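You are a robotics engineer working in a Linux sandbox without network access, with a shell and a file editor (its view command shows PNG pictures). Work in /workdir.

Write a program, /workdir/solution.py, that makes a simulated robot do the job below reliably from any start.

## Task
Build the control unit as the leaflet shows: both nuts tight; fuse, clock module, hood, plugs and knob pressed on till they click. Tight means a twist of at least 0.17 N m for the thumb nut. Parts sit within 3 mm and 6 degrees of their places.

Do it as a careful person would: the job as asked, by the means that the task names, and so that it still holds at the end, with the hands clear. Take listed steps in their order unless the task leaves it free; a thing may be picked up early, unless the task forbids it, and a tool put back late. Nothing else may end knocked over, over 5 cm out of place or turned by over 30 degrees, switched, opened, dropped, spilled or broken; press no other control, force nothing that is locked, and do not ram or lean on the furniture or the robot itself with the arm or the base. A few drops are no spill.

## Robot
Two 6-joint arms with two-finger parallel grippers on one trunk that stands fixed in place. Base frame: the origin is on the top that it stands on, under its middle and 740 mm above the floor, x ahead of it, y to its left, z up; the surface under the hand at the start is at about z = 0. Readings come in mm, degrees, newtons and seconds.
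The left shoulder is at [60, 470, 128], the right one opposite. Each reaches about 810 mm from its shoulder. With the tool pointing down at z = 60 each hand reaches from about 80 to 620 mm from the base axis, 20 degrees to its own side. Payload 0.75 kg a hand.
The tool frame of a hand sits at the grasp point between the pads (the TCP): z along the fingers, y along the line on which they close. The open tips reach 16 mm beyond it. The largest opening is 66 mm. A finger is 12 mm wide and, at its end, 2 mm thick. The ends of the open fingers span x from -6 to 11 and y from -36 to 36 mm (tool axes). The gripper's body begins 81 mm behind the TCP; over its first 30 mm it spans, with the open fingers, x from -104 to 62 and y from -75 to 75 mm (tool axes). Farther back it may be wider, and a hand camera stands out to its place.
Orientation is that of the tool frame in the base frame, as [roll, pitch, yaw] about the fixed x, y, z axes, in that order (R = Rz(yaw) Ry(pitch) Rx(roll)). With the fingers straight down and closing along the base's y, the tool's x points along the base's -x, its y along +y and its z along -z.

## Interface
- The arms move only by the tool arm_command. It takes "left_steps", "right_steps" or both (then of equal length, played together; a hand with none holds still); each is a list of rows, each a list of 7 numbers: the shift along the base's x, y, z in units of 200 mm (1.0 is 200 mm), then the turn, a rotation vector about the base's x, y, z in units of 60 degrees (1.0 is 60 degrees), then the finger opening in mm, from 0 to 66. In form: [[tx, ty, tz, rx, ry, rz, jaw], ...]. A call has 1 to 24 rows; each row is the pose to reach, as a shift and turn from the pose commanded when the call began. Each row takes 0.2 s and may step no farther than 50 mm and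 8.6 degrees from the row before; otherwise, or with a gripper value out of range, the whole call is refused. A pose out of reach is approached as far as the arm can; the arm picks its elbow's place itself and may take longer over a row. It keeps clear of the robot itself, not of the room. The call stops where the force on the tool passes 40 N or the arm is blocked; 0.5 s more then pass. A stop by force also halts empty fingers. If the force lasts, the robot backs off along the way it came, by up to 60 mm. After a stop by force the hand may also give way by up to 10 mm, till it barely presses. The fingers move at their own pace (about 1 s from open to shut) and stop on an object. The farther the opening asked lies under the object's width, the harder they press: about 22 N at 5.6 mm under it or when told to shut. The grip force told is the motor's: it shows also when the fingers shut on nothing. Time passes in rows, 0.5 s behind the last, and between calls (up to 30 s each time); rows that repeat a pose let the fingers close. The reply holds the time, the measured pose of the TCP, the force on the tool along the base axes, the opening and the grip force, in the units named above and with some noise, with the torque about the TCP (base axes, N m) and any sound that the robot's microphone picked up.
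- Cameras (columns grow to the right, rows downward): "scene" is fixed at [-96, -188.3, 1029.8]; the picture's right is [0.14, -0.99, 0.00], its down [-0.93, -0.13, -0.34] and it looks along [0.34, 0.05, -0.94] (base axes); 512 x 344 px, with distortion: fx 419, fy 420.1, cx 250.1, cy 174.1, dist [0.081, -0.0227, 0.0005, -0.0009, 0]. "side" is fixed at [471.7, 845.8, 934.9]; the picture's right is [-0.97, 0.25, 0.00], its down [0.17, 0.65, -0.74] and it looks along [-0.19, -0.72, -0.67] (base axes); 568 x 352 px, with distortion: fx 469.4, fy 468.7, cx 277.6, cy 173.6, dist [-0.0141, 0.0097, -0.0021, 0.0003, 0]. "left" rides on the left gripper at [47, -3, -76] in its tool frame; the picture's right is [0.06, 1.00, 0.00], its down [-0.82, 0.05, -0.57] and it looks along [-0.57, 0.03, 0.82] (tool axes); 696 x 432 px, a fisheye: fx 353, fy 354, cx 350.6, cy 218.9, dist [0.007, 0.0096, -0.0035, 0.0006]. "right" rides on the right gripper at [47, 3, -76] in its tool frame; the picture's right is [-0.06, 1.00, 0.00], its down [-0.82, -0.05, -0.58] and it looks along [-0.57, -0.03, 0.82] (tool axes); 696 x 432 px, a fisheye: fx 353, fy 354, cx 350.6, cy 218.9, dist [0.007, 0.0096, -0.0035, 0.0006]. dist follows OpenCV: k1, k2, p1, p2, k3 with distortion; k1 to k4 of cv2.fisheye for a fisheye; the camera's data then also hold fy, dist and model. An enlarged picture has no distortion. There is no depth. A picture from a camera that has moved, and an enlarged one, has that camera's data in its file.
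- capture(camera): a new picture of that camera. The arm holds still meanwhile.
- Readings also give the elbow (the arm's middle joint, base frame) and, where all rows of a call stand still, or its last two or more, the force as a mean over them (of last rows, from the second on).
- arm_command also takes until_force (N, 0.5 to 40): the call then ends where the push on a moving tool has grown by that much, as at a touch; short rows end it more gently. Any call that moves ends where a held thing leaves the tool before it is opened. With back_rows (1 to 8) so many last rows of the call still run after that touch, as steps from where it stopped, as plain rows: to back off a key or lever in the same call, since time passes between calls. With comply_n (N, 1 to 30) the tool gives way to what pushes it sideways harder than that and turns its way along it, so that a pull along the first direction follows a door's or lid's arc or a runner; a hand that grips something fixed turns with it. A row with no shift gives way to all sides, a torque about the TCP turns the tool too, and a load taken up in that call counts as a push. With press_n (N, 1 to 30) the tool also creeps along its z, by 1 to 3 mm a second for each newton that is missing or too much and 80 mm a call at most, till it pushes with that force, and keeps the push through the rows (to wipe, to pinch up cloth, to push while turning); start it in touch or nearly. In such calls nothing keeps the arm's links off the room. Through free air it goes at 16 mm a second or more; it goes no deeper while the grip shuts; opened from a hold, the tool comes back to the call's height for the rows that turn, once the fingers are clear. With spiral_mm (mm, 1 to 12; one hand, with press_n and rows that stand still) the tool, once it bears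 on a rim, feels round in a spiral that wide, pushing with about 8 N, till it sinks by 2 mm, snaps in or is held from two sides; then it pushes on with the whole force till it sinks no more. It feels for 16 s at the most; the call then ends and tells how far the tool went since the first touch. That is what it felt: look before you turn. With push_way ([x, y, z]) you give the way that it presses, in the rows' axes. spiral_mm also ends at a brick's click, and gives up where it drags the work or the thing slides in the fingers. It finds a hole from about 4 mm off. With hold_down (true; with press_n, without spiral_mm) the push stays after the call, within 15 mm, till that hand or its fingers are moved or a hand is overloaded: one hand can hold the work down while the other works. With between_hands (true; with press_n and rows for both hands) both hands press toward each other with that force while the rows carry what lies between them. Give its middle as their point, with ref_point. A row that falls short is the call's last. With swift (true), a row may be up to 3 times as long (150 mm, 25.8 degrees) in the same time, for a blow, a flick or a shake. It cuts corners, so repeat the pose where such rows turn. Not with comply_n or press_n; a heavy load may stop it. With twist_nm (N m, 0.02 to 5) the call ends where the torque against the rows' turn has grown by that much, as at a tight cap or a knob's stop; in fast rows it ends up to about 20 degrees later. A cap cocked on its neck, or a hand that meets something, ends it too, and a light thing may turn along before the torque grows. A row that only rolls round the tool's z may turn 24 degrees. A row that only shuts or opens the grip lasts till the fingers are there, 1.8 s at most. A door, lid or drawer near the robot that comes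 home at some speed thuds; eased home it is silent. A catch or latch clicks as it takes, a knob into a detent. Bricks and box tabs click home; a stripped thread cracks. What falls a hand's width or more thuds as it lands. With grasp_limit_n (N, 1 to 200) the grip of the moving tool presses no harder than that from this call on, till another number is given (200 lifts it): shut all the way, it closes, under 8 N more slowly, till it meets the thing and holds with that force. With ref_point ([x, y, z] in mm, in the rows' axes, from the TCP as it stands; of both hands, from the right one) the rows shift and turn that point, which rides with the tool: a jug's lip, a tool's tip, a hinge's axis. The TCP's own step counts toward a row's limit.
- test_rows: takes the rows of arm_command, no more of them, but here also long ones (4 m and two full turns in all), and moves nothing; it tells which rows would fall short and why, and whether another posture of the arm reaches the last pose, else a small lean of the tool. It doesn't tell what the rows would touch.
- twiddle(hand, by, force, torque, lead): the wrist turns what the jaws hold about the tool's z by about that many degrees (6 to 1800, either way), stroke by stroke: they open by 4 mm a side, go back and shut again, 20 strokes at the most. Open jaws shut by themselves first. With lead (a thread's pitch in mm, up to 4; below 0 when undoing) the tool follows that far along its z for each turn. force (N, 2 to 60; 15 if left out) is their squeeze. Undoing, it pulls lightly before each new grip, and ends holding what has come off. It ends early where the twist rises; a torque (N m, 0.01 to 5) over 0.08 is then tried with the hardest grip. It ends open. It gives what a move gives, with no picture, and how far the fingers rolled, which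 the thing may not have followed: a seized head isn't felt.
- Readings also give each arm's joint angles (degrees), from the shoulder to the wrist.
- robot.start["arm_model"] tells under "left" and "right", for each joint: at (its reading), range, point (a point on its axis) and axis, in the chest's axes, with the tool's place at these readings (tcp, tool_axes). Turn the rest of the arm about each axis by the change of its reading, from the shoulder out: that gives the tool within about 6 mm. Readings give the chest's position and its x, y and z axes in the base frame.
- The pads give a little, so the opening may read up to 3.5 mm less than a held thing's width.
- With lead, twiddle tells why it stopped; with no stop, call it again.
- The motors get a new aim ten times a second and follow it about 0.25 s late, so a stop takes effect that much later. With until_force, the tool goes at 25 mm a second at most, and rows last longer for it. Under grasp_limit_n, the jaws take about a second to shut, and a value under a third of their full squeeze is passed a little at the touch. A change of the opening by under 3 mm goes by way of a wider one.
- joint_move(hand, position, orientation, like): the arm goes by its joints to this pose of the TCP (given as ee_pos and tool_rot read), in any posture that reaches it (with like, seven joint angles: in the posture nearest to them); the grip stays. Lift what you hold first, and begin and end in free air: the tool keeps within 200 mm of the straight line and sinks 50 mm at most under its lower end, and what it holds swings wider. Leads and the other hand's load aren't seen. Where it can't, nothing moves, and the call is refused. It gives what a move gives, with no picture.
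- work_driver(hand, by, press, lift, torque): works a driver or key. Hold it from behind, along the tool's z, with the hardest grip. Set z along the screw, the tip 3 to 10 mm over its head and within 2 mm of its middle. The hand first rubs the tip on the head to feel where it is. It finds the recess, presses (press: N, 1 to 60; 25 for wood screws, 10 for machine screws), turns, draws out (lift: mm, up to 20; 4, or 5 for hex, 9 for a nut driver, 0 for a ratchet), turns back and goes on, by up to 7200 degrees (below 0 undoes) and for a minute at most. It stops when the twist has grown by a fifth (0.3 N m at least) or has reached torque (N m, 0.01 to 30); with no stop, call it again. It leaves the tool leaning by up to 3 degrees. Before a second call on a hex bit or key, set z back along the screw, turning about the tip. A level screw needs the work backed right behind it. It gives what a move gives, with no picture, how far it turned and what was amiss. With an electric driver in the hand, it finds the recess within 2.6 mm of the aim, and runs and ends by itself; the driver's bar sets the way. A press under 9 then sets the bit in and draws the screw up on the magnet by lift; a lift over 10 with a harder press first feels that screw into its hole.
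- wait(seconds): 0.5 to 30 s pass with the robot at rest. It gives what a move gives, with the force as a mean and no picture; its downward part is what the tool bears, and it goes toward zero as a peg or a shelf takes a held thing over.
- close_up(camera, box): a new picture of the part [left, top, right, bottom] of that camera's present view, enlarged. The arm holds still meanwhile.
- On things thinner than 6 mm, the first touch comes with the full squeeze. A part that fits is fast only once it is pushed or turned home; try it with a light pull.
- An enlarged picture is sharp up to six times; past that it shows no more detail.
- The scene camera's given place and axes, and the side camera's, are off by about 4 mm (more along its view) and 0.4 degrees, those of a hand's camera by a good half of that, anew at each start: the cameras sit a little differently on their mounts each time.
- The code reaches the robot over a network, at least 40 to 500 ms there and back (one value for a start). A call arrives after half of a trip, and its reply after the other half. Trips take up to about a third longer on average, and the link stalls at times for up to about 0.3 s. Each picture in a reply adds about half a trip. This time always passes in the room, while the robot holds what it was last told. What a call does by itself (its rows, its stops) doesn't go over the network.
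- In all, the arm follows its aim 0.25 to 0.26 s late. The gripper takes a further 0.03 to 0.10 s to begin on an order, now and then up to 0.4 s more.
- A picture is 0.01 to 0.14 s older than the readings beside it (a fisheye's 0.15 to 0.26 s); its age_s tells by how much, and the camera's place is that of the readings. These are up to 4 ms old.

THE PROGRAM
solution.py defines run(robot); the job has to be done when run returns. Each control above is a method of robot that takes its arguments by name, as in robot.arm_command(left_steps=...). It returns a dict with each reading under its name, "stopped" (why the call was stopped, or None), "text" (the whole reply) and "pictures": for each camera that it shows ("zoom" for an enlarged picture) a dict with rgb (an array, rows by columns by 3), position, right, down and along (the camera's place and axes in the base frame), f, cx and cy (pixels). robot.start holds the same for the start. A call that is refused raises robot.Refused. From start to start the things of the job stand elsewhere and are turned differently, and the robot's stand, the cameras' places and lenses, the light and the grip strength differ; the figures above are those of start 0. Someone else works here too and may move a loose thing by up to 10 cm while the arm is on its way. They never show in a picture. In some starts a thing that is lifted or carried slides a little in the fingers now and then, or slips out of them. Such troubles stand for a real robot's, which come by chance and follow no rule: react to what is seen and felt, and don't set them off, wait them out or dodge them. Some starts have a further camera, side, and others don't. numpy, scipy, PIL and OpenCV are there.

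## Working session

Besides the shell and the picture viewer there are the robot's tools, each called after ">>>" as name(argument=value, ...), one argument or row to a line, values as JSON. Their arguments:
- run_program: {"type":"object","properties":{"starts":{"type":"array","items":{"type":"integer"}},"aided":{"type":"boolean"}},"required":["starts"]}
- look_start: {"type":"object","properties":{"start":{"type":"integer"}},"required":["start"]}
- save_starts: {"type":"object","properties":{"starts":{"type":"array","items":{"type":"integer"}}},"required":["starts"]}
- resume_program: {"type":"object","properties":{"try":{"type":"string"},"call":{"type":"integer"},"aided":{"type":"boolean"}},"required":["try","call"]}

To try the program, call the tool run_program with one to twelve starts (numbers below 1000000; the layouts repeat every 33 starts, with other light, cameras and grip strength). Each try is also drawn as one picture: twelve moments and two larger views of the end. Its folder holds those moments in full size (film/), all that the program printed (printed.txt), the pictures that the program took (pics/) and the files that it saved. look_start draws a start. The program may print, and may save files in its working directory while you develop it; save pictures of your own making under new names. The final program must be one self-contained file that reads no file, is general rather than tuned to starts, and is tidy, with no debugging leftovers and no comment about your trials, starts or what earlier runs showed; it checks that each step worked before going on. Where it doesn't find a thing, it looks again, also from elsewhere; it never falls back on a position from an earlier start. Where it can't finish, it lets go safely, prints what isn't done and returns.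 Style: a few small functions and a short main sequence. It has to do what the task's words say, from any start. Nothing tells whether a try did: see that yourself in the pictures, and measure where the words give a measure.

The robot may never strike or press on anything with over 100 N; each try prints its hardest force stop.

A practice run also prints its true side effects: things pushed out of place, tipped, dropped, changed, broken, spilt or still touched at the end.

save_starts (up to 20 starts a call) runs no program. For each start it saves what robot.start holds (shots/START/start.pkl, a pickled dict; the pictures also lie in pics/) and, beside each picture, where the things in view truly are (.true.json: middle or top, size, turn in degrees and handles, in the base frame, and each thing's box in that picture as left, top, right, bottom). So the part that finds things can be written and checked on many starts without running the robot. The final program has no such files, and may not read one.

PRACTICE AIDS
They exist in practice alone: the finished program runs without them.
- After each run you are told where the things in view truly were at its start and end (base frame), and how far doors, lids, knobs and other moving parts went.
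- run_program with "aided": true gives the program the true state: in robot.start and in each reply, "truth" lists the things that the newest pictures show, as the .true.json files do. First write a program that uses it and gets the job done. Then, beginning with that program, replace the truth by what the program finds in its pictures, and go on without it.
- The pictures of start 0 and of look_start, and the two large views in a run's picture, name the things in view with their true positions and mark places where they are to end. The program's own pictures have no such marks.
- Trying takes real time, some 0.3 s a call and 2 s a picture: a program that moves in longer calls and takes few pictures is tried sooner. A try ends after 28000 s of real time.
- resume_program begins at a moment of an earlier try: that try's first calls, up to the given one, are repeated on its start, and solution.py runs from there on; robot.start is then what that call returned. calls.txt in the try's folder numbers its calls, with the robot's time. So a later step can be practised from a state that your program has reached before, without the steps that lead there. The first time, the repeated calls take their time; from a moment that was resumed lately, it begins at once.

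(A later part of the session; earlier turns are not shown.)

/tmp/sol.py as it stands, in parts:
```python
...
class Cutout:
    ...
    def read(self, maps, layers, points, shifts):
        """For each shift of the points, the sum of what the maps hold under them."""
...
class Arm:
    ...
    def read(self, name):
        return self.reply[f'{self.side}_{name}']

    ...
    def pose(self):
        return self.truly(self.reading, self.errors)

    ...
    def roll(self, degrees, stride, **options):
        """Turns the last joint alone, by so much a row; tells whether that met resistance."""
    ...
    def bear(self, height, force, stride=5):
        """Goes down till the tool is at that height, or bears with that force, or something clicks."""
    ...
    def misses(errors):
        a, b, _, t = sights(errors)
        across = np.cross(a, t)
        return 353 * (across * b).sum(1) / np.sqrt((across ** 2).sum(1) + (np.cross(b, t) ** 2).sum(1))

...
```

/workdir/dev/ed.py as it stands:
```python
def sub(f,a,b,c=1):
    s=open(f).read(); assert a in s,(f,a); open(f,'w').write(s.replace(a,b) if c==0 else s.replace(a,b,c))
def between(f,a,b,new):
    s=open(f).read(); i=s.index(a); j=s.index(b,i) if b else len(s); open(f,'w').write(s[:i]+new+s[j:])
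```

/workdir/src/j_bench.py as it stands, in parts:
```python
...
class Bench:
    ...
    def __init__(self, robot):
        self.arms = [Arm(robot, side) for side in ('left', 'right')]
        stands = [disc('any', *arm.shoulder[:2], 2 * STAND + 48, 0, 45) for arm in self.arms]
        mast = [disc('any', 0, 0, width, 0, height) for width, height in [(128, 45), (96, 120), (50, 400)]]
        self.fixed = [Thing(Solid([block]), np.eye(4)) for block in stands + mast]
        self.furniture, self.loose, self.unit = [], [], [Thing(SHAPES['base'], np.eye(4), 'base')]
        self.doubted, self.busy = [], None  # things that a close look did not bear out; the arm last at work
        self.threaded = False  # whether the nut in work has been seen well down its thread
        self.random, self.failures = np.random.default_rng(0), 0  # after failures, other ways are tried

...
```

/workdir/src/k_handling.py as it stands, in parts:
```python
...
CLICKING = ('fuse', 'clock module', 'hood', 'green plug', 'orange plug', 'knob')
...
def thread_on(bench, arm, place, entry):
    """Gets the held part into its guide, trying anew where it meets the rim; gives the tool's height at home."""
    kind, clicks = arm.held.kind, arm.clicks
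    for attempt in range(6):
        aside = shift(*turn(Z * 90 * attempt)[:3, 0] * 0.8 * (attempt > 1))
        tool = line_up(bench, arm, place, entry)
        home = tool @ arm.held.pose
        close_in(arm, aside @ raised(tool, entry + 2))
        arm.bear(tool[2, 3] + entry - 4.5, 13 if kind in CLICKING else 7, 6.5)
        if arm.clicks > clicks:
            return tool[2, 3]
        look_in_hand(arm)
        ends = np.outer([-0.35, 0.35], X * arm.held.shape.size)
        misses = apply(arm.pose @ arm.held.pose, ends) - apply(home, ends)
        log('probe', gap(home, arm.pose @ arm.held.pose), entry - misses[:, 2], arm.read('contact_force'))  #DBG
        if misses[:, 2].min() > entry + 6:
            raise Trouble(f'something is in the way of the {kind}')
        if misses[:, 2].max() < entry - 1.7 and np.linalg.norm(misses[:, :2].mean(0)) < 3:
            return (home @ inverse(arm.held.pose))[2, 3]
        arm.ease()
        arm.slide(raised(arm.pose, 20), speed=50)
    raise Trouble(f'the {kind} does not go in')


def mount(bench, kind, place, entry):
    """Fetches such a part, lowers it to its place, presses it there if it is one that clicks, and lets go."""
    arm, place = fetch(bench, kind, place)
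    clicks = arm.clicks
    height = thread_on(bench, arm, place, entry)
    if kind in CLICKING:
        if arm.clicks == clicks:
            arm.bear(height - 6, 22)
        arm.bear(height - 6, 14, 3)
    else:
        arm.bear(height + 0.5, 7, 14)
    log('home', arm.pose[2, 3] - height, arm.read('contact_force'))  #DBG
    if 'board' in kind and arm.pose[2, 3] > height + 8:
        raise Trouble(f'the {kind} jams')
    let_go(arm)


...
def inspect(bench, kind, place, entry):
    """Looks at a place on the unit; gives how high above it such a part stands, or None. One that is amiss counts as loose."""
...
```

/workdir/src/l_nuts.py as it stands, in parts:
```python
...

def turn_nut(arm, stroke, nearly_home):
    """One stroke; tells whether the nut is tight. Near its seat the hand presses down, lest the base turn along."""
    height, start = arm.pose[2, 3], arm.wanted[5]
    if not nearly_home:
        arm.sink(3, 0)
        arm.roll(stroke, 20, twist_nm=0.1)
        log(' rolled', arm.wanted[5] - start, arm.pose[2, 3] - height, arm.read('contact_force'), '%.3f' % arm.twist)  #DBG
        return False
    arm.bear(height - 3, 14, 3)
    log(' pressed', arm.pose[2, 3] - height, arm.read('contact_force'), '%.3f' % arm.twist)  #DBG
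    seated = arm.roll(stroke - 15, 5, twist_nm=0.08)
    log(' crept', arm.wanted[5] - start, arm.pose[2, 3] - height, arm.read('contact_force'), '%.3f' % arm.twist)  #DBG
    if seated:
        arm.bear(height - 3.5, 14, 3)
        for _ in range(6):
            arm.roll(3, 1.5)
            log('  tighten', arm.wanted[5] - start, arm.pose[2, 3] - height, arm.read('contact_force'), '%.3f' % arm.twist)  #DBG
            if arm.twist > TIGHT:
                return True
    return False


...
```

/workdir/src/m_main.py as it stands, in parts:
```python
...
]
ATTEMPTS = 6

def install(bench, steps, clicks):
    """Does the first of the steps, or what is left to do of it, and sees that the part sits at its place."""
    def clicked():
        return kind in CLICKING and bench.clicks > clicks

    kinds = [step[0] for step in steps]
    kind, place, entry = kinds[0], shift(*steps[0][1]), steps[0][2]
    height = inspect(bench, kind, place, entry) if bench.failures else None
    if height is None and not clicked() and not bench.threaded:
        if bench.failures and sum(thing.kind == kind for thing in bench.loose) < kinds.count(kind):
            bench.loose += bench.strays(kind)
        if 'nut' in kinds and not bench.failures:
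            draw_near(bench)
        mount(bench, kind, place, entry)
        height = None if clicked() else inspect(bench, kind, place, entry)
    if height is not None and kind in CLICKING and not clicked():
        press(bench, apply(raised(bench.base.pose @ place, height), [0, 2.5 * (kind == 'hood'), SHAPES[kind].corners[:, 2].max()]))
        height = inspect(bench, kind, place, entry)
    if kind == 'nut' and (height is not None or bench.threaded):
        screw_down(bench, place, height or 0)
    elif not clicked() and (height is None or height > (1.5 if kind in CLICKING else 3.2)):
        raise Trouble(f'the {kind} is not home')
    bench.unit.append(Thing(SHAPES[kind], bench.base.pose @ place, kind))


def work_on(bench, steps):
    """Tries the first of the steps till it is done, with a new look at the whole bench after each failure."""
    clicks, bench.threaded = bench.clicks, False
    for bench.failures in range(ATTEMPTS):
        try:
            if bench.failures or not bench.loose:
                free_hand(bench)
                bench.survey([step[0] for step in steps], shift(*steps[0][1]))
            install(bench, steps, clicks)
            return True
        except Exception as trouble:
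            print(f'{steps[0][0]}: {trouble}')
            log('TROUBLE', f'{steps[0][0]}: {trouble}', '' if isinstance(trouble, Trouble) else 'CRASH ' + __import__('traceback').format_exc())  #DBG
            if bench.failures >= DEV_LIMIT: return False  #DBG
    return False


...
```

```bash
cd /workdir && cat src/c_parts.py src/f_arms.py
```

```text
# ---------------------------------------------------------------- the parts, each in the axes it has in the finished unit

# Hue, its spread, saturation from and to, brightness from and to; the bench is grey and of brightness 1.
COLOURS = {
    'any': (0, 999, -1, 2, -1, 9), 'black': (0, 999, -1, 0.35, -1, 0.62), 'dark': (0, 999, -1, 0.35, -1, 0.8),
    'pale': (0, 999, -1, 0.3, 1.1, 9), 'cream': (0, 999, -1, 0.35, 0.8, 9), 'ivory': (0, 999, -1, 0.35, 0.55, 9),
    'red': (358, 14, 0.25, 2, 0.2, 9), 'orange': (24, 12, 0.38, 2, 0.3, 9), 'brown': (19, 16, 0.15, 0.55, 0.2, 9),
    'yellow': (48, 22, 0.2, 2, 0.7, 9), 'green': (132, 30, 0.18, 2, 0.15, 9), 'blue': (219, 14, 0.3, 2, 0.2, 9),
    'sky': (208, 16, 0.15, 0.5, 0.15, 9), 'pink': (350, 20, 0.12, 0.4, 0.3, 9),
}
FURNITURE = ('tray', 'foam', 'rack')
TRAY_TOP = 14
POSTS = [(-62, 3), (62, 3)]


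def board(colour, *components):
    rings = [disc(tint, *post, size, z) for post in POSTS for tint, size, z in [('yellow', 14.4, 1.6), ('any', 6.8, 1.65)]]
    return Shape(box(colour, 0, 0, 156, 46, 0, 1.6), *rings, *components, spacing=2)


def plug(colour, ways):
    length = 5.08 * ways + 3.3
    marks = [box('any', 5.08 * (way - (ways - 1) / 2), 0, 3.3, 4.3, 26) for way in range(ways)]
    return Shape(box(colour, 0, 0, length, 12.6, 10.3, 26), box(colour, 0, 0, length - 3, 7.8, 2, 10.3),
                 box(colour, 0, 0, length - 3, 7.8, 0, 2, taper=(1, 1)), *marks)


HEADER_RIMS = [box('green', -15, 14, 26, 13, 19.8), box('green', -15, 14, 21.8, 8.6, 19.9),
               box('orange', 19, 14, 21, 13, 19.8), box('orange', 19, 14, 16.6, 8.6, 19.9)]
SHAPES = {
    'base': Shape(box('yellow', 0, -21.5, 90, 3.3, 10.8), box('dark', 0, 0, 170, 57.8, 0, 6.6), box('dark', 0, 0, 164, 52.6, 6.6, 10.8),
                  box('dark', 0, 0, 7.7, 35.7, 10.8, 15), *[disc('dark', *post, 15.5, 10.8, 15) for post in POSTS],
                  *[disc('any', *post, 5.9, 15, 71) for post in POSTS],
                  *[disc('any', *post, 5.9, 71, 72, taper=(-0.8, -0.8)) for post in POSTS], spacing=2),
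    'supply board': board('red', box('blue', -32, 3, 23.7, 21.8, 1.6, 17.5), box('black', 8, 3, 23, 8.8, 1.6, 9.4),
                          disc('any', 41, 11.5, 8.4, 1.6, 14.3), disc('any', 41, -4.5, 8.4, 1.6, 14.3), box('black', -4, -16, 9.8, 4.2, 1.6, 3)),
    'logic board': board('green', box('black', 38, 6, 15.8, 18.4, 1.6, 16.6), box('black', 4, 3, 24.8, 10.8, 1.6, 9.6),
                         box('black', -30, 6, 17.8, 14, 1.6, 3)),
    'display board': board('blue', box('green', -15, 14, 26, 13, 1.6, 19.9), box('green', -15, 14, 21.8, 8.6, 19.9),
                           box('orange', 19, 14, 21, 13, 1.6, 19.9), box('orange', 19, 14, 16.6, 8.6, 19.9),
                           box('black', -16, -10, 31.6, 14.7, 1.6, 19.4), box('any', -16, -10, 28.2, 11.2, 19.4),
                           box('any', 19, -11, 11.8, 11.8, 1.6, 8.5), disc('any', 19, -11, 6, 8.5, 32)),
    'hood': Shape(box('cream', 0, 0, 170, 58, 0, 77), box('any', -15, 14, 28.6, 15.5, 77), box('any', 19, 14, 23.6, 15.5, 77),
                  box('any', -16, -10, 34.6, 17.5, 77), disc('any', 19, -11, 9.9, 77), spacing=2.5),
    'terminals': Shape(*HEADER_RIMS, disc('any', 19, -11, 6, 21.5, 32)),  # what the hood leaves to be seen of the display board
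    'spacer': Shape(disc('ivory', 0, 0, 14, 0, 22), disc('any', 0, 0, 7, 22), disc('any', 0, 0, 7, -0.1, 0.15)),
    'nut': Shape(disc('black', 0, 0, 23.8, 5, 13), disc('black', 0, 0, 13.7, 0, 5), disc('black', 0, 0, 7.2, 13),
                 disc('black', 0, 0, 7.2, -0.1, 0.15)),
    'knob': Shape(disc('black', 0, 0, 21.7, 0, 16), disc('pale', 0, 0, 15.8, 16), disc('black', 0, 0, 7, -0.1, 0.15)),
    'fuse': Shape(box('red', 0, 0, 18.7, 4.8, 7, 19), *[box('any', x, 0, 5, 1.2, 2, 7) for x in (-4.65, 4.65)],
                  *[box('any', x, 0, 5, 1.2, 0.4, 2, taper=(1.2, 0.3)) for x in (-4.65, 4.65)]),
    'clock module': Shape(box('brown', 0, 0, 23.4, 13.5, 6.8, 18.5), box('black', 0, 0, 17.8, 4.4, 1.5, 6.8),
                          box('black', 0, 0, 17.8, 4.4, 0, 1.5, taper=(1, 1))),
    'green plug': plug('green', 4),
    'orange plug': plug('orange', 3),
    'tray': Shape(box('sky', 0, 0, 226, 140, 0, 14), box('cream', -107, 0, 11, 71, 14), box('dark', 87, 47, 9, 18, 14),
                  box('dark', 87, -48, 5, 19, 14), box('dark', 29, 47, 9, 22, 14), spacing=3),
    'foam': Shape(box('pink', 0, 0, 230, 60, 0, 12), box('black', 91, 0, 16, 36, 12, 48), box('cream', 30, 0, 13, 29, 12, 36),
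                  disc('any', -31, 0, 17, 12, 25), disc('any', -85, 0, 14, 12, 36), box('cream', -108, 0, 11, 54, 12), spacing=3),
    'rack': Shape(box('dark', 0, 0, 215, 130, 0, 3), *[box('dark', 0, y, 215, 6, 3, 13) for y in (-48, 48)], spacing=3),
    'jig': Solid([box('any', 0, 135, 190, 170, 0, 40)]),  # that of another job, beside the foam
    'leaflet': Solid([('any', box('any', 0, 0, 8, 425, 0)[1], box('any', 150, 0, 8, 425, 260)[1])]),
}


# ---------------------------------------------------------------- arms

FRICTION = np.array([0.2, 0.25, 0.52, 0.17, 0.22, 0.25])  # degrees by which each joint trails its aim
SHOULDER_FRICTION = np.array([0, 0.0011, 0, 0, 0, 0])  # more for each mm of reach
STIFFNESS = np.array([5000, 4700, 5000, 1100, 1200, 1100])  # of the joints, in N mm for each degree
STRIDE, LONGEST_ROW = np.array([44, 7.8]), np.array([49.5, 8.5])  # shift and turn


def strides(start, end, stride):
    return (np.linalg.norm(gap(start, end).reshape(2, 3), axis=1) / stride).max()


class Trouble(Exception):
    """A step did not work."""


class Arm:
    """One arm with its camera. Poses going in and out are true ones, not readings."""

    def __init__(self, robot, side):
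        self.robot, self.side, self.reply = robot, side, robot.start
        self.shoulder = np.array(robot.start['arm_model'][side]['point'][1]) + [0, 0, robot.start['chest position'][2]]
        self.lens = robot.start['pictures'][side]
        self.mount = shift(47, 2.8 if side == 'right' else -2.8, -75.8)
        self.mount[:3, :3] = (inverse(self.reading) @ picture_axes(self.lens))[:3, :3]
        self.errors, self.ways, self.jaw, self.clicks = np.zeros(15), np.zeros(6), 66, 0
        self.held = self.origin = None  # the thing in the fingers, in the tool's axes, and the pose that it was taken from
        self.grey = None  # the bench's colour in this camera
        self.edge = -585  # the y of the bench's right edge, the nearest possible till it is seen; a wall stands just beyond
        self.push = 0  # the downward force that the aim allows for
        self.take_bearings()

    def read(self, name):
        return self.reply[f'{self.side}_{name}']

    @property
    def reading(self):
        pose = shift(*self.read('ee_pos'))
        pose[:3, :3] = Rotation.from_euler('xyz', self.read('tool_rot'), degrees=True).as_matrix()
        return pose

    @property
    def pose(self):
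        return self.truly(self.reading, self.errors)

    @property
    def load(self):
        return self.read('contact_force')[2]

    @property
    def twist(self):
        return self.read('torque')[2]

    @property
    def give(self):
        """The step by which the tool gives way for each newton that pushes it up."""
        q = joints(self.shoulder, self.reading)
        slopes = np.array([gap(forward(self.shoulder, q), forward(self.shoulder, q + degree)) for degree in np.eye(6)])
        return slopes.T @ (np.degrees(slopes[:, 2]) / STIFFNESS)

    def reach(self, points):
        return np.linalg.norm((points - self.shoulder)[..., :2], axis=-1)

    def truly(self, reading, errors):
        return forward(self.shoulder + errors[12:], joints(self.shoulder, reading) + errors[:6])

    def angles(self, pose):
        """What the joints read at a true pose."""
        return joints(self.shoulder + self.errors[12:], pose) - self.errors[:6]

    def camera(self, reading, errors):
        return self.truly(reading, errors) @ shift(*errors[6:9]) @ self.mount @ turn(errors[9:12])

    def ask(self, control, **options):
        reply = getattr(self.robot, control)(**options)
        self.clicks += reply['text'].count('snap')
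        heard(reply)  #DBG
        return reply

    def call(self, control, **options):
        self.reply = self.ask(control, **options)

    def aim_for(self, q):
        """The command that brings the joints to q: each is aimed ahead by what friction holds it back."""
        self.ways, self.wanted = np.clip(self.ways + (q - self.wanted) / 0.04, -1, 1), q
        reach = 300 * (np.sin(np.radians(q[1] + 11)) + np.sin(np.radians(q[1] + q[2])))
        return forward(self.shoulder, q + 0.9 * self.ways * (FRICTION + SHOULDER_FRICTION * reach))

    def take_bearings(self):
        """Counts further moves from where the free arm has come to rest."""
        self.wanted = joints(self.shoulder, self.reading)
        self.aim = self.aim_for(self.wanted)

    def play(self, aims, jaw=None, **options):
        """Sends the commands as rows; one that is too long becomes two."""
        self.jaw, poses = self.jaw if jaw is None else float(np.clip(jaw, 0, 66)), []
        for before, aim in zip([self.aim, *aims], aims):
            parts = int(strides(before, aim, LONGEST_ROW)) + 1
            poses += [nudged(before, gap(before, aim) * (part + 1) / parts) for part in range(parts)]
        for first in range(0, len(poses), 20):
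            rows = [[*map(float, gap(self.aim, pose) / np.repeat([200, 60], 3)), self.jaw] for pose in poses[first:first + 20]]
            self.call('arm_command', **{f'{self.side}_steps': rows}, **options)
            self.aim = poses[first:first + 20][-1]
            if self.reply['stopped']:
                self.take_bearings()
                raise Trouble(f'the {self.side} arm was stopped: {self.reply["stopped"]}')

    def follow(self, route, jaw=None, stride=STRIDE):
        """Runs along route(0..1), given in joint angles, with a soft start and stop."""
        poses = [forward(self.shoulder, route(t)) for t in np.linspace(0, 1, 13)]
        rows = 12 * max(strides(a, b, stride) for a, b in zip(poses, poses[1:]))
        pace = np.cumsum([0.5] + [1] * int(rows) + [0.4, 0.1])
        self.push = 0
        self.play([self.aim_for(route(t)) for t in pace / pace[-1]], jaw)
        self.take_bearings()

    def swing(self, pose, jaw=None):
        """Goes by the joints through free air."""
        start, end = self.wanted, self.angles(pose)
        self.follow(lambda t: start + t * (end - start), jaw)

    def slide(self, pose, jaw=None, speed=200):
        """Goes in a straight line through free air, at so many mm a second."""
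        start = self.pose
        self.follow(lambda t: self.angles(nudged(start, t * gap(start, pose))), jaw, STRIDE * speed / 200)

    def shove(self, step, speed=40):
        """Moves the aim on from where it is. What stops the tool feels about 1.5 N for each mm that is left."""
        pace = np.cumsum([0.5] + [1] * int(np.linalg.norm(step[:3]) / speed / 0.2) + [0.4, 0.1, 0])
        self.play([nudged(self.aim, t * step) for t in pace / pace[-1]])

    def sink(self, depth, push, speed=40):
        """Lowers the aim, and moves it aside by as much as the joints give way sideways under that push."""
        step, self.push = (self.push - push) * self.give, push
        self.shove(np.r_[step[:2], -depth, step[3:]], speed)

    def roll(self, degrees, stride, **options):
        """Turns the last joint alone, by so much a row; tells whether that met resistance."""
        count = int(abs(degrees) / stride) + 1
        for rows in np.array_split(np.arange(count), count // 24 + 1):
            turns = np.outer(rows - rows[0] + 1, self.aim[:3, 2]) * degrees / count
            self.call('arm_command', **{f'{self.side}_steps': [[0, 0, 0, *map(float, row / 60), self.jaw] for row in turns]}, **options)
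            if self.reply['stopped'] or options and self.twist > 0.2:
                break
        self.take_bearings()
        return bool(self.reply['stopped']) or self.twist > 0.2

    def bear(self, height, force, stride=5):
        """Goes down till the tool is at that height, or bears with that force, or something clicks."""
        clicks = self.clicks
        for _ in range(12):
            left = self.pose[2, 3] - height
            if left < 0.6 or self.load > force or self.clicks > clicks:
                return
            depth, before = np.clip(left + 0.5, 2, stride), self.pose  #DBG
            depth = np.clip(left + 0.5, 2, stride)
            self.sink(depth, (self.load - 3 + min(depth, 5) / self.give[2]) * (self.load > 5), 5 * stride)
            log('  bear', self.pose[2, 3] - height, self.read('contact_force'), gap(before, self.pose)[:2])  #DBG

    def ease(self):
        """Stops pressing."""
        if self.load > 5 or self.push:
            self.sink((3 - self.load) * self.give[2], 0)
        self.take_bearings()

    def creep(self, pose, steps):
        """Comes down to the pose in short steps, each making up for the last; gives how far aside it ends."""
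        held = self.held or Thing(SHAPES['spacer'], shift(*PAD))
        outward = (pose[:3, 3] - self.shoulder) * [1, 1, 0]
        sideways = np.cross(Z, unit(outward))
        for left in range(steps, -1, -1):
            miss = gap(self.pose @ held.pose, pose @ held.pose)
            if left:
                spin = -self.past_friction(5, -miss[5], np.degrees(0.3 / held.shape.radius), 1)
                step = miss[:3] - np.cross(np.radians(miss[5]) * (spin != 0) * Z, self.pose[:3, :3] @ held.pose[:3, 3])
                aside = self.past_friction(0, step @ sideways, 0.35, np.radians(np.linalg.norm(outward)))
                self.shove(np.r_[aside * sideways + 0.6 * (step @ unit(outward)) * unit(outward) + Z * step[2] / left, spin * Z], 60)
            log('  creep', miss, np.array([miss[:3] @ unit(outward), miss[:3] @ sideways]))  #DBG
        return np.linalg.norm(miss[:2]) + np.radians(abs(miss[5])) * held.shape.radius * 0.75

    def past_friction(self, joint, miss, tolerance, scale):
        """The shift of aim that makes up for a miss; the scale is what one degree of the joint does."""
        if abs(miss) < tolerance:
            return 0
        before, self.ways[joint] = self.ways[joint], np.sign(miss)
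        return miss + scale * FRICTION[joint] * (self.ways[joint] - before)

    def grip(self, jaw, **options):
        self.play([self.aim], jaw, **options)
        self.take_bearings()

    def view(self, picture):
        reading = picture_axes(picture) @ inverse(self.mount)
        reading[:3, 3] = self.reading[:3, 3]
        view = View(picture, self.camera(reading, self.errors))
        view.arm, view.reading, view.tool = self, reading, self.truly(reading, self.errors)
        view.jaw = round(self.read('opening'))  #DBG
        view.cover = [Thing(fingers(round(self.read('opening'))), view.tool)]
        view.cover += [self.held.at(view.tool @ self.held.pose)] if self.held else []
        return view

    def snapshot(self):
        return self.view(self.ask('capture', camera=self.side)['pictures'][self.side])

    def close_up(self, points, margin=1.2):
        """An enlarged picture that takes in the points."""
        pixels = View(self.lens, self.camera(self.reading, self.errors)).pixels(points)
        middle = (pixels.min(0) + pixels.max(0)) / 2
        half = np.clip(margin * np.ptp(pixels, axis=0).max() / 2, 60, 260)
        low = np.clip(middle - half, 0, LENS_SIZE - 40)
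        box = np.r_[low, np.clip(middle + half, low + 40, LENS_SIZE)]
        return self.view(self.ask('close_up', camera=self.side, box=[int(v) for v in box])['pictures']['zoom'])


def tool_pose(place, heading, pitch=0, roll=0):
    """The tool pointing down, with the camera looking toward the heading; pitch makes it look steeper."""
    return shift(*place) @ turn(Z * heading) @ turn(X * roll) @ turn(Y * pitch) @ DOWN


def leeway(arm, tools):
    """How many degrees the joints keep from their ends, and, at 4 mm for a degree, hand and elbow from the wall."""
    q = arm.angles(tools)
    elbow = arm.shoulder[1] + 300 * np.sin(np.radians(q[..., 1])) * np.sin(np.radians(q[..., 0]))
    outermost = (tools[..., 1, :3] @ hand(66, 66).corners.T).min(-1) + tools[..., 1, 3]
    wall = np.minimum(outermost + 20, elbow - 25) - arm.edge
    return np.minimum(np.minimum(q - JOINT_RANGE[:, 0], JOINT_RANGE[:, 1] - q).min(-1), wall / 4)
```

```bash
cd /workdir && cat dev/driver.py dev/res.sh dev/lg.sh dev/build.py dev/ed.py
```

```text
import sys; sys.path[:0]=['/workdir/dev']
import D,S
def run(robot):
    S.DEV_LIMIT=3; S.DEV_UNTIL=15
    S.run(D.Counted(robot))
#!/bin/bash
# res.sh try checkpoint until limit
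sed "s/=LIMIT/=${4:-1}/; s/=UNTIL/=$3/; s#runs/CK#runs/$1/ck_$2.pkl#" /workdir/dev/resume.py > /workdir/solution.py; grep "^checkpoint $2 " /workdir/runs/$1/log.txt
#!/bin/bash
# lg.sh run start [exclude-regex] [width]
sed 's/  */ /g; s/\[ /[/g; s/ \]/]/g; s/-0\. /0 /g; s/\. / /g' /workdir/runs/$1_start$2/log.txt | grep -v "joints allow\|stops so far\|test_rows\|${3:-creep}" | cut -c1-${4:-160}
"""concatenates src/ into one file without the dev lines"""
import glob,re,sys,subprocess
text=''.join(open(f).read() for f in sorted(glob.glob('/workdir/src/[a-z]_*.py')))
text=''.join(l for l in text.splitlines(True) if not l.rstrip().endswith('#DBG'))
assert not re.search(r'\blog\(\'|heard\(|DEV_|truth|dump_views|checkpoint|\.dbg|dev_start|DBG',text)
out=sys.argv[1] if len(sys.argv)>1 else '/workdir/solution.py'
open(out,'w').write(text); compile(text,out,'exec'); print(len(text.splitlines()),'lines')
def sub(f,a,b,c=1):
    s=open(f).read(); assert a in s,(f,a); open(f,'w').write(s.replace(a,b) if c==0 else s.replace(a,b,c))
def between(f,a,b,new):
    s=open(f).read(); i=s.index(a); j=s.index(b,i) if b else len(s); open(f,'w').write(s[:i]+new+s[j:])
```

```bash
cd /workdir && dev/lg.sh 034 29 "creep\|bear" 200 | tail -60
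```

```text
nut 330 [-0.2 0.3 -0.6 0.1 0.1 0.] 0.60 [p107]
 grip [1.1 1.3 -1.1 -0.3 0.4 0.3] 22.30 [2.1, 4.0, 2.7] 0.100
 pressed 0.04 [-0.9, 2.6, 15.6] -0.120
 ** stopped in row 20 (right hand): the torque grew by the amount asked; the commanded pose is now the measured one
 crept 303.43 -1.41 [0.1, 1.6, 1.3] -0.230
 tighten 304.56 -1.60 [-1.3, -1.8, 13.2] 0.350
checkpoint 11 call 889 clock 1537.40
examine right [0.9 0.2 -1.2 -0.1 -0.1 -0.1] tilt 0.03 0.62 o 0.62 [0 0 0.] [p108]
hover [-0.6 0 0 0 0 0.] 0.82 tilt 0.04 [3.4 0 74.5] [p109]
shut [0.1 -0.2 -0.3 0.2 0.2 0.8] 57.10 58
in hand [0.4 0.7 0.1 0.3 0.1 0.8] 0.72 57.10 [p110]
track [2.6 2.8 -0.4 0 -0.2 -0.2] -1.32 27 0.55 0.56 [p111]
guide [-0.1 0.1 0 0 0 0.2] 0.64
 close in 0.90 [0.1 -1.1 0.3 1.5 0.3 0.]
 close in 0.98 [-0.2 0.7 1.3 -0.6 0.4 0.2]
 close in 2.96 [-2.2 0.5 4.5 1.5 -0.6 0.1]
 close in 1.08 [0.5 1.6 0 -1.1 0.9 0.3]
 close in 0.67 [-0.2 -1.2 -0.2 0.7 0.2 -0.1]
in hand [-0.1 0 0 0 0 -0.1] 0.80 57.10 [p112]
probe [0 0.9 0.9 0.7 0.1 -0.1] [4 4.3] [-0.6, 0.4, 3.2]
 ** heard: snap
home -0.46 [0.6, 1.0, 16.4]
checkpoint 12 call 945 clock 1627.20
examine right [0.1 0.6 -1.1 -0.6 0.2 -2.] tilt 0.68 0.62 0.62 o 0.78 [0 0 1.] [p113]
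hover [0.2 -0.1 0 0 0 0.] 0.01 tilt 0.22 [0 -3.4 30.] [p114]
TROUBLE green plug: the green plug is not where it was 
survey tray:0.41 foam:0.43 rack:0.47 oran:0.49 gree:0.35 knob:0.35
track [0.6 -0.3 -1.5 -0.3 -0.1 0.1] -1.55 27 0.56 0.56 [p115]
placed [1.1 -4.8 0 -11 -0.8 -0.8] 0.45 0.25 [p116]
 close in 0.69 [0.6 0.2 2 0 -0.1 -0.2]
track [-0.6 -0.2 0 0 0.1 -0.] -1.59 1 0.79 0.79 [p117]
placed [-3 0.9 0.3 1.3 12.2 1.2] 0.45 0.27 [p118]
checkpoint 13 call 1036 clock 1801.30
examine right [-0.4 0.3 -1.5 0.8 0.7 179.2] tilt 0.66 0.56 0.58 o 0.74 [0 0 1.2] [p119]
hover [-0.5 -0.7 0 -0.1 0 -0.1] 0.92 tilt 0.15 [0 -3.4 30.] [p120]
shut [-1 -0.4 -0.1 -0.1 -0.3 0.1] 17.70 18.50
in hand [-0.2 0.8 0.9 0.5 0.4 -0.1] 0.88 17.70 [p121]
track [-0.1 0.1 -0.2 0.2 0 0.] -1.81 1 0.72 0.72 [p122]
guide [0.1 -0.3 0 0 0 -0.1] 0.82
 close in 1.10 [0.3 -0.5 0.8 -0.5 -0.2 0.7]
 close in 0.95 [0.7 -0.7 1.5 0.8 -0.3 -0.1]
 close in 0.85 [1 -0.1 0.7 0.3 0.3 0.1]
in hand [0 -0.1 0.8 0.1 2.6 -0.2] 0.86 17.70 [p123]
probe [0.2 -0.5 4.7 -2.3 0.4 0.3] [5.7 5.6] [1.2, -1.3, 6.6]
 ** heard: snap
home -0.53 [1.7, 1.0, 15.8]
checkpoint 14 call 1080 clock 1865.30
examine left [-0.2 0.1 0.2 -0.5 0 -125.6] tilt 0.40 0.74 0.74 o 0.85 [0 0 -0.2] [p124]
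hover [0.5 0 0 0 0 -0.] 0.77 tilt 0.04 [2.9 -1.7 19.5] [p125]
shut [-0.8 0.5 -1.5 0.2 -0.1 -0.1] 21.30 21.70
in hand [-0.6 0.4 1.6 0.4 -0.3 0.1] 0.62 21.30 [p126]
track [0.5 0.6 2.9 -0.1 0.3 -0.1] 1.06 1 0.65 0.65 [p127]
guide [0.1 0 0 0 0 0.] 0.71
 close in 0.95 [-1 0.1 1.1 -0.1 -0.3 -0.3]
 close in 0.53 [-0.4 0.2 -1.2 0.2 0.1 -0.2]
in hand [-0.2 0.1 0.5 -0.3 0.5 0.1] 0.61 21.30 [p128]
probe [0.6 -0.7 3.4 0.5 -0.3 -0.3] [6.6 6.6] [1.4, -2.9, 1.4]
 ** heard: snap
home -2.40 [1.7, -0.4, 18.5]
checkpoint 15 call 1123 clock 1929.70
```

```bash
cd /workdir && python3 - <<'E'
import sys; sys.path[:0]=['dev']
from ed import *
f='src/m_main.py'
sub(f,"""    height = inspect(bench, kind, place, entry) if bench.failures else None
""","""    height = inspect(bench, kind, place, entry) if bench.brought and not clicked() else None
""")
sub(f,"""        height = inspect(bench, kind, place, entry)
    if kind == 'nut' and""","""        bench.brought = bench.failures % 2 == 0  # after two presses in vain the part is looked for anew
    if kind == 'nut' and""")
sub(f,"""    elif not clicked() and (height is None or height > (1.5 if kind in CLICKING else 3.2)):
""","""    elif not (clicked() if kind in CLICKING else height is not None and height < 3.2):
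""")
sub(f,"clicks, bench.threaded = bench.clicks, False","clicks, bench.brought, bench.threaded = bench.clicks, False, False")
sub(f,"ATTEMPTS = 6","ATTEMPTS = 8")
f='src/j_bench.py'
sub(f,"""        self.threaded = False  # whether the nut in work has been seen well down its thread
""","""        self.brought = self.threaded = False  # whether the part in work has been taken to the unit; a nut, seen down its thread
""")
f='src/k_handling.py'
sub(f,"""    clicks = arm.clicks
    height = thread_on""","""    clicks, bench.brought = arm.clicks, True
    height = thread_on""")
sub(f,"np.linalg.norm(misses[:, :2].mean(0)) < 3:","np.linalg.norm(misses[:, :2].mean(0)) < 4.5:")
f='src/l_nuts.py'
between(f,"def turn_nut","    seated =",'''def turn_nut(arm, stroke, nearly_home):
    """One stroke, pressing down lest the base turn along; tells whether the nut is tight."""
    height, start = arm.pose[2, 3], arm.wanted[5]
    arm.bear(height - 3, 14 if nearly_home else 9, 3)
    log(' pressed', arm.pose[2, 3] - height, arm.read('contact_force'), '%.3f' % arm.twist)  #DBG
    if not nearly_home:
        arm.roll(stroke, 20, twist_nm=0.1)
        log(' rolled', arm.wanted[5] - start, arm.pose[2, 3] - height, arm.read('contact_force'), '%.3f' % arm.twist)  #DBG
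        return False
''')
E
sed -n '/def turn_nut/,/^def screw/p' src/l_nuts.py; dev/lg.sh 034 26 "creep\|bear" 140 | sed -n '/checkpoint 9 /,/checkpoint 11/p' | cut -c1-130 | head -70
```

```text
def turn_nut(arm, stroke, nearly_home):
    """One stroke, pressing down lest the base turn along; tells whether the nut is tight."""
    height, start = arm.pose[2, 3], arm.wanted[5]
    arm.bear(height - 3, 14 if nearly_home else 9, 3)
    log(' pressed', arm.pose[2, 3] - height, arm.read('contact_force'), '%.3f' % arm.twist)  #DBG
    if not nearly_home:
        arm.roll(stroke, 20, twist_nm=0.1)
        log(' rolled', arm.wanted[5] - start, arm.pose[2, 3] - height, arm.read('contact_force'), '%.3f' % arm.twist)  #DBG
        return False
    seated = arm.roll(stroke - 15, 5, twist_nm=0.08)
    log(' crept', arm.wanted[5] - start, arm.pose[2, 3] - height, arm.read('contact_force'), '%.3f' % arm.twist)  #DBG
    if seated:
        arm.bear(height - 3.5, 14, 3)
        for _ in range(6):
            arm.roll(3, 1.5)
            log('  tighten', arm.wanted[5] - start, arm.pose[2, 3] - height, arm.read('contact_force'), '%.3f' % arm.twist)  #DBG
            if arm.twist > TIGHT:
                return True
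    return False


def screw_down(bench, place, height):
checkpoint 9 call 522 clock 816.30
examine right [-0.1 0.5 -0.1 1 -0.1 123.1] tilt 0.83 0.50 0.52 o 0.85 [0 0 0.2] [p64]
hover [-0.5 0.3 0 0 0 0.] 0.87 tilt 0.03 [1.3 -3.1 20.5] [p65]
shut [-1 -0.2 0.1 0.3 0 0.1] 22.80 23.80
in hand [0 0.2 -0.2 0 -0.4 -0.1] 0.83 22.80 [p66]
track [1.7 0.9 1.6 0 -0.2 -0.4] 0.03 1 0.70 0.70 [p67]
guide [0.1 -0.3 0 0 0 0.1] 0.49
 close in 0.37 [0.2 -0.1 -0.3 0.2 -0.3 0.3]
in hand [0.2 0 -0.3 -0.1 0.9 -0.3] 0.85 22.80 [p68]
probe [0.2 -0.5 4.2 0.1 0.6 0.5] [4 4.] [-0.1, 2.3, 2.8]
home 3.89 [0.9, 1.9, 10.4]
track [-2 -2.6 -2 0 0 0.7] -1.98 27 0.48 0.50 [p69]
placed [-0.1 -0.4 5.1 -0.5 1 1.6] 0.77 0.67 [p70]
track [0.8 1 0.3 0.1 0.1 0.] -1.72 1 0.70 0.70 [p71]
nut 330 [0.2 -0.7 5.6 0.4 -0.3 0.] 0.71 [p72]
 grip [0.3 0.2 -2.2 0.3 -0.2 0.4] 23.00 [-0.3, -0.3, 4.5] 0.040
 rolled 329.20 -1.39 [3.8, 4.8, 7.3] 0.030
track [0.1 -1.3 1 -0.2 0 0.9] -0.74 1 0.74 0.74 [p73]
nut 330 [0 -0.5 4.4 0.1 0.2 0.] 0.87 [p74]
 grip [1.6 1.3 -0.6 -0.5 0.2 -0.4] 22.70 [0.2, -1.1, 2.5] 0.070
 rolled 329.47 -1.83 [1.9, 3.1, 7.0] 0.070
track [-0.2 1.2 0.2 0 0 -0.6] -0.58 1 0.60 0.60 [p75]
nut 330 [0.2 -1.2 3.8 0.3 0.1 -0.] 0.79 [p76]
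 grip [1.6 2.1 -1.8 0.1 0 0.9] 22.30 [0.2, -1.3, 4.0] -0.120
 rolled 329.48 -1.15 [3.1, 3.7, 7.5] 0.100
track [2.5 1.5 -0.3 0 -0.2 4.2] -0.89 11 0.58 0.61 [p77]
nut 330 [0.4 -0.8 2.3 0 0.5 0.] 0.86 [p78]
 grip [-0.6 -0.4 -0.1 -1 0.7 0.3] 22.90 [-1.7, -3.7, 0.2] 0.110
 rolled 329.10 -0.66 [-0.6, 2.4, 7.0] 0.080
track [-12 0.1 1 0.1 0 4.6] 0.06 27 0.15 0.19 [p79]
TROUBLE nut: the unit is not where it was 
survey tray:0.38 foam:0.41 rack:0.52 hood:0.54 nut:0.48 oran:0.40 gree:0.36 knob:0.32 nut:0.21
track [0.5 0.1 -0.9 0 0.4 -0.1] -0.87 1 0.65 0.65 [p80]
placed [-0.1 -0.5 1.6 -0.6 -0.8 -3.3] 0.72 0.60 [p81]
track [0 0 0.2 0 0 0.3] -0.65 1 0.80 0.80 [p82]
nut 330 [-0.1 -0.5 1.8 0.3 -0.5 0.] 0.76 [p83]
 grip [-0.7 -1.2 0 0.8 -0.4 -0.3] 22.90 [-1.9, -2.9, 0.0] -0.060
 rolled 329.14 -1.19 [0.6, 3.2, 7.3] 0.060
track [-0.7 0.2 -0.1 0 -0.1 1.7] -0.80 1 0.78 0.78 [p84]
nut 330 [-0.1 -0.4 0.5 0 0 -0.] 0.83 [p85]
 grip [0.3 0.2 -1.3 -0.8 0.3 -0.2] 23.00 [3.5, 6.5, 3.5] 0.010
 pressed -0.09 [1.1, 0.7, 15.2] -0.040
 crept 314.15 -2.24 [1.8, 2.5, 14.0] 0.060
track [2.1 0.6 -0.1 0 -0.1 2.1] -0.87 1 0.75 0.75 [p86]
nut 330 [-0.1 -0.6 -0.5 0.2 0.1 -0.] 0.82 [p87]
 grip [0.7 1 -1.1 -0.5 -0.1 0.6] 22.00 [3.0, 5.0, 4.2] 0.040
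 pressed -0.08 [0.9, 0.2, 15.0] 0.080
 ** stopped in row 10 (right hand): the torque grew by the amount asked; the commanded pose is now the measured one
 crept 255.48 -1.51 [-2.4, -3.5, -1.3] -0.230
 tighten 257.05 -2.02 [-3.1, -6.4, 13.4] 0.290
 tighten 260.05 -2.03 [-4.1, -5.6, 11.5] 0.320
checkpoint 10 call 763 clock 1249.30
examine left [-0.2 1.3 -4.5 8 -6.3 8.8] tilt 4.00 0.53 0.57 o 0.72 [0 0 2.9] [p88]
hover [1.1 -1.7 0 0 0 0.] 0.81 tilt 0.01 [0.9 3.3 20.5] [p89]
shut [0.1 -0.5 0.1 0.3 -0.2 -0.] 22.70 23.80
down [-0.9 0.2 -2 0.1 -0.3 -0.4]
examine right [-1.4 1.2 -0.8 0.7 0.5 60.9] tilt 0.81 0.57 0.57 o 0.82 [0 0 0.6] [p90]
hover [0.3 0.3 0 0 0 0.] 0.85 tilt 0.01 [-0.5 -3.4 20.5] [p91]
shut [-0.1 -0.7 -1 -0.3 -0.1 0.4] 22.60 23.80
in hand [-0.8 0.1 -0.7 0.1 0.3 -0.3] 0.84 22.60 [p92]
track [-2 2.4 -0.3 0 0 -3.] -1.15 1 0.69 0.69 [p93]
guide [0 -0.3 0 0 0 0.2] 0.65
 close in 0.63 [0.1 0.6 -0.7 -0.2 0.6 -0.4]
in hand [0.1 0.1 -0.2 0.3 -0.6 -0.1] 0.80 22.50 [p94]
probe [0.3 0.1 4.7 -0.2 -0.1 -0.2] [3.4 3.5] [-0.5, -0.4, 12.7]
home 4.75 [-0.5, -0.4, 12.7]
track [-0.5 -1.1 -0.1 -0.2 0.2 0.2] -1.25 1 0.66 0.66 [p95]
placed [0.4 0 3.7 0.1 0 -1.4] 0.76 0.68 [p96]
track [0 1 -0.2 0.3 0 0.4] -1.45 1 0.71 0.71 [p97]
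nut 330 [-0.3 -0.4 4.7 0.1 -0.4 -0.] 0.71 [p98]
```

```bash
cd /workdir && grep -H "TROUBLE" runs/034_start*/log.txt runs/028_start*/log.txt | cut -c1-140; dev/lg.sh 034 27 "creep\|bear" 160 | sed -n '/checkpoint 11 /,/checkpoint 12/p'
```

```text
runs/034_start20/log.txt:TROUBLE supply board: the right arm was stopped: stopped in row 20 (right hand): the held thing left the tool; the 
runs/034_start20/log.txt:TROUBLE spacer: the spacer is not where it was 
runs/034_start20/log.txt:TROUBLE spacer: the unit is not where it was 
runs/034_start20/log.txt:TROUBLE spacer: the spacer is not where it was 
runs/034_start20/log.txt:TROUBLE spacer: the spacer is not where it was 
runs/034_start20/log.txt:TROUBLE nut: the unit is not where it was 
runs/034_start22/log.txt:TROUBLE spacer: the spacer is not where it was 
runs/034_start22/log.txt:TROUBLE clock module: the unit is not where it was 
runs/034_start22/log.txt:TROUBLE clock module: the unit is not where it was 
runs/034_start22/log.txt:TROUBLE clock module: the unit is not where it was 
runs/034_start22/log.txt:TROUBLE clock module: the unit is not where it was 
runs/034_start23/log.txt:TROUBLE fuse: the fuse is not where it was 
runs/034_start25/log.txt:TROUBLE nut: the nut is not where it was 
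runs/034_start26/log.txt:TROUBLE spacer: the unit is not where it was 
runs/034_start26/log.txt:TROUBLE nut: the unit is not where it was 
runs/034_start27/log.txt:TROUBLE nut: the nut is not where it was 
runs/034_start27/log.txt:TROUBLE hood: there is no way to grasp the hood 
runs/034_start28/log.txt:TROUBLE green plug: the unit is not where it was 
runs/034_start29/log.txt:TROUBLE nut: the unit is not where it was 
runs/034_start29/log.txt:TROUBLE green plug: the green plug is not where it was 
runs/028_start12/log.txt:TROUBLE logic board: the unit is not where it was 
runs/028_start13/log.txt:TROUBLE supply board: the supply board is not where it was 
runs/028_start14/log.txt:TROUBLE display board: the right arm was stopped: stopped in row 2 (right hand): the held thing left the tool; the 
runs/028_start14/log.txt:TROUBLE hood: the right arm was stopped: stopped in row 5 (right hand): the held thing left the tool; the commanded
runs/028_start15/log.txt:TROUBLE hood: the hood is not where it was 
runs/028_start16/log.txt:TROUBLE fuse: the unit is not where it was 
runs/028_start16/log.txt:TROUBLE fuse: the fuse is not home 
runs/028_start16/log.txt:TROUBLE logic board: the right arm was stopped: stopped in row 1 (right hand): the held thing left the tool; the co
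runs/028_start16/log.txt:TROUBLE knob: the knob is not where it was 
runs/028_start17/log.txt:TROUBLE display board: the right arm was stopped: stopped in row 1 (right hand): the held thing left the tool; the 
runs/028_start18/log.txt:TROUBLE fuse: there is no way to grasp the fuse 
runs/028_start18/log.txt:TROUBLE fuse: the left arm was stopped: stopped in row 5 (left hand): the held thing left the tool; the commanded p
runs/028_start18/log.txt:TROUBLE fuse: the left arm was stopped: stopped in row 4 (left hand): the arm was blocked (hand on something outsid
runs/028_start18/log.txt:TROUBLE fuse: the left arm was stopped: stopped in row 4 (left hand): the held thing left the tool; the commanded p
runs/028_start5/log.txt:TROUBLE fuse: the fuse is not where it was 
runs/028_start5/log.txt:TROUBLE spacer: the spacer is not where it was 
checkpoint 11 call 852 clock 1810.20
examine right [0.2 -0.2 0.4 -0.2 0.2 -0.1] tilt 0.21 0.73 o 0.75 [0 0 0.] [p105]
TROUBLE hood: there is no way to grasp the hood 
survey tray:0.43 foam:0.52 rack:0.53 hood:0.64 oran:0.63 gree:0.56 knob:0.44
track [1.1 2.2 -0.2 -0.2 -0.2 -0.3] -0.14 2 0.26 0.61 [p106]
placed [-1.5 4.9 -5.1 2.4 2.8 0.2] 0.24 0.12 [p107]
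examine right [0.3 0.5 0.1 -0.2 0.2 -0.1] tilt 0.24 0.82 o 0.84 [0 0 0.] [p108]
hover [0.1 -0.1 0 0 0 0.] 0.86 tilt 25.24 [32.5 0 72.1] [p109]
shut [0.2 -0.3 0.5 -0.2 -0.1 0.2] 57.30 58
in hand [-0.4 0.6 -0.1 -0.3 0 -0.1] 0.89 57.30 [p110]
track [0.1 -1.1 -0.3 0.3 0.1 0.] -0.46 1 0.77 0.77 [p111]
guide [0.1 -0.1 0 0 0 0.1] 0.71
 close in 1.09 [-1.3 -0.2 0.5 -0.5 -0.5 -0.]
 close in 1.03 [-0.6 0.5 -1.1 0.3 -0.1 0.]
 close in 1.81 [-0.8 -1.4 -3.1 0 0 0.1]
 close in 0.46 [-0.6 -0.5 -0.1 0.2 -0.3 -0.1]
in hand [0 0.1 0 -0.2 -0.1 -0.1] 0.87 57.30 [p112]
probe [-0.3 0.5 0.9 0.1 -0.5 -0.1] [3.8 4.5] [0.7, 0.3, 3.0]
 ** heard: snap
home -1.05 [-3.5, -5.9, 16.7]
checkpoint 12 call 974 clock 2085.30
```

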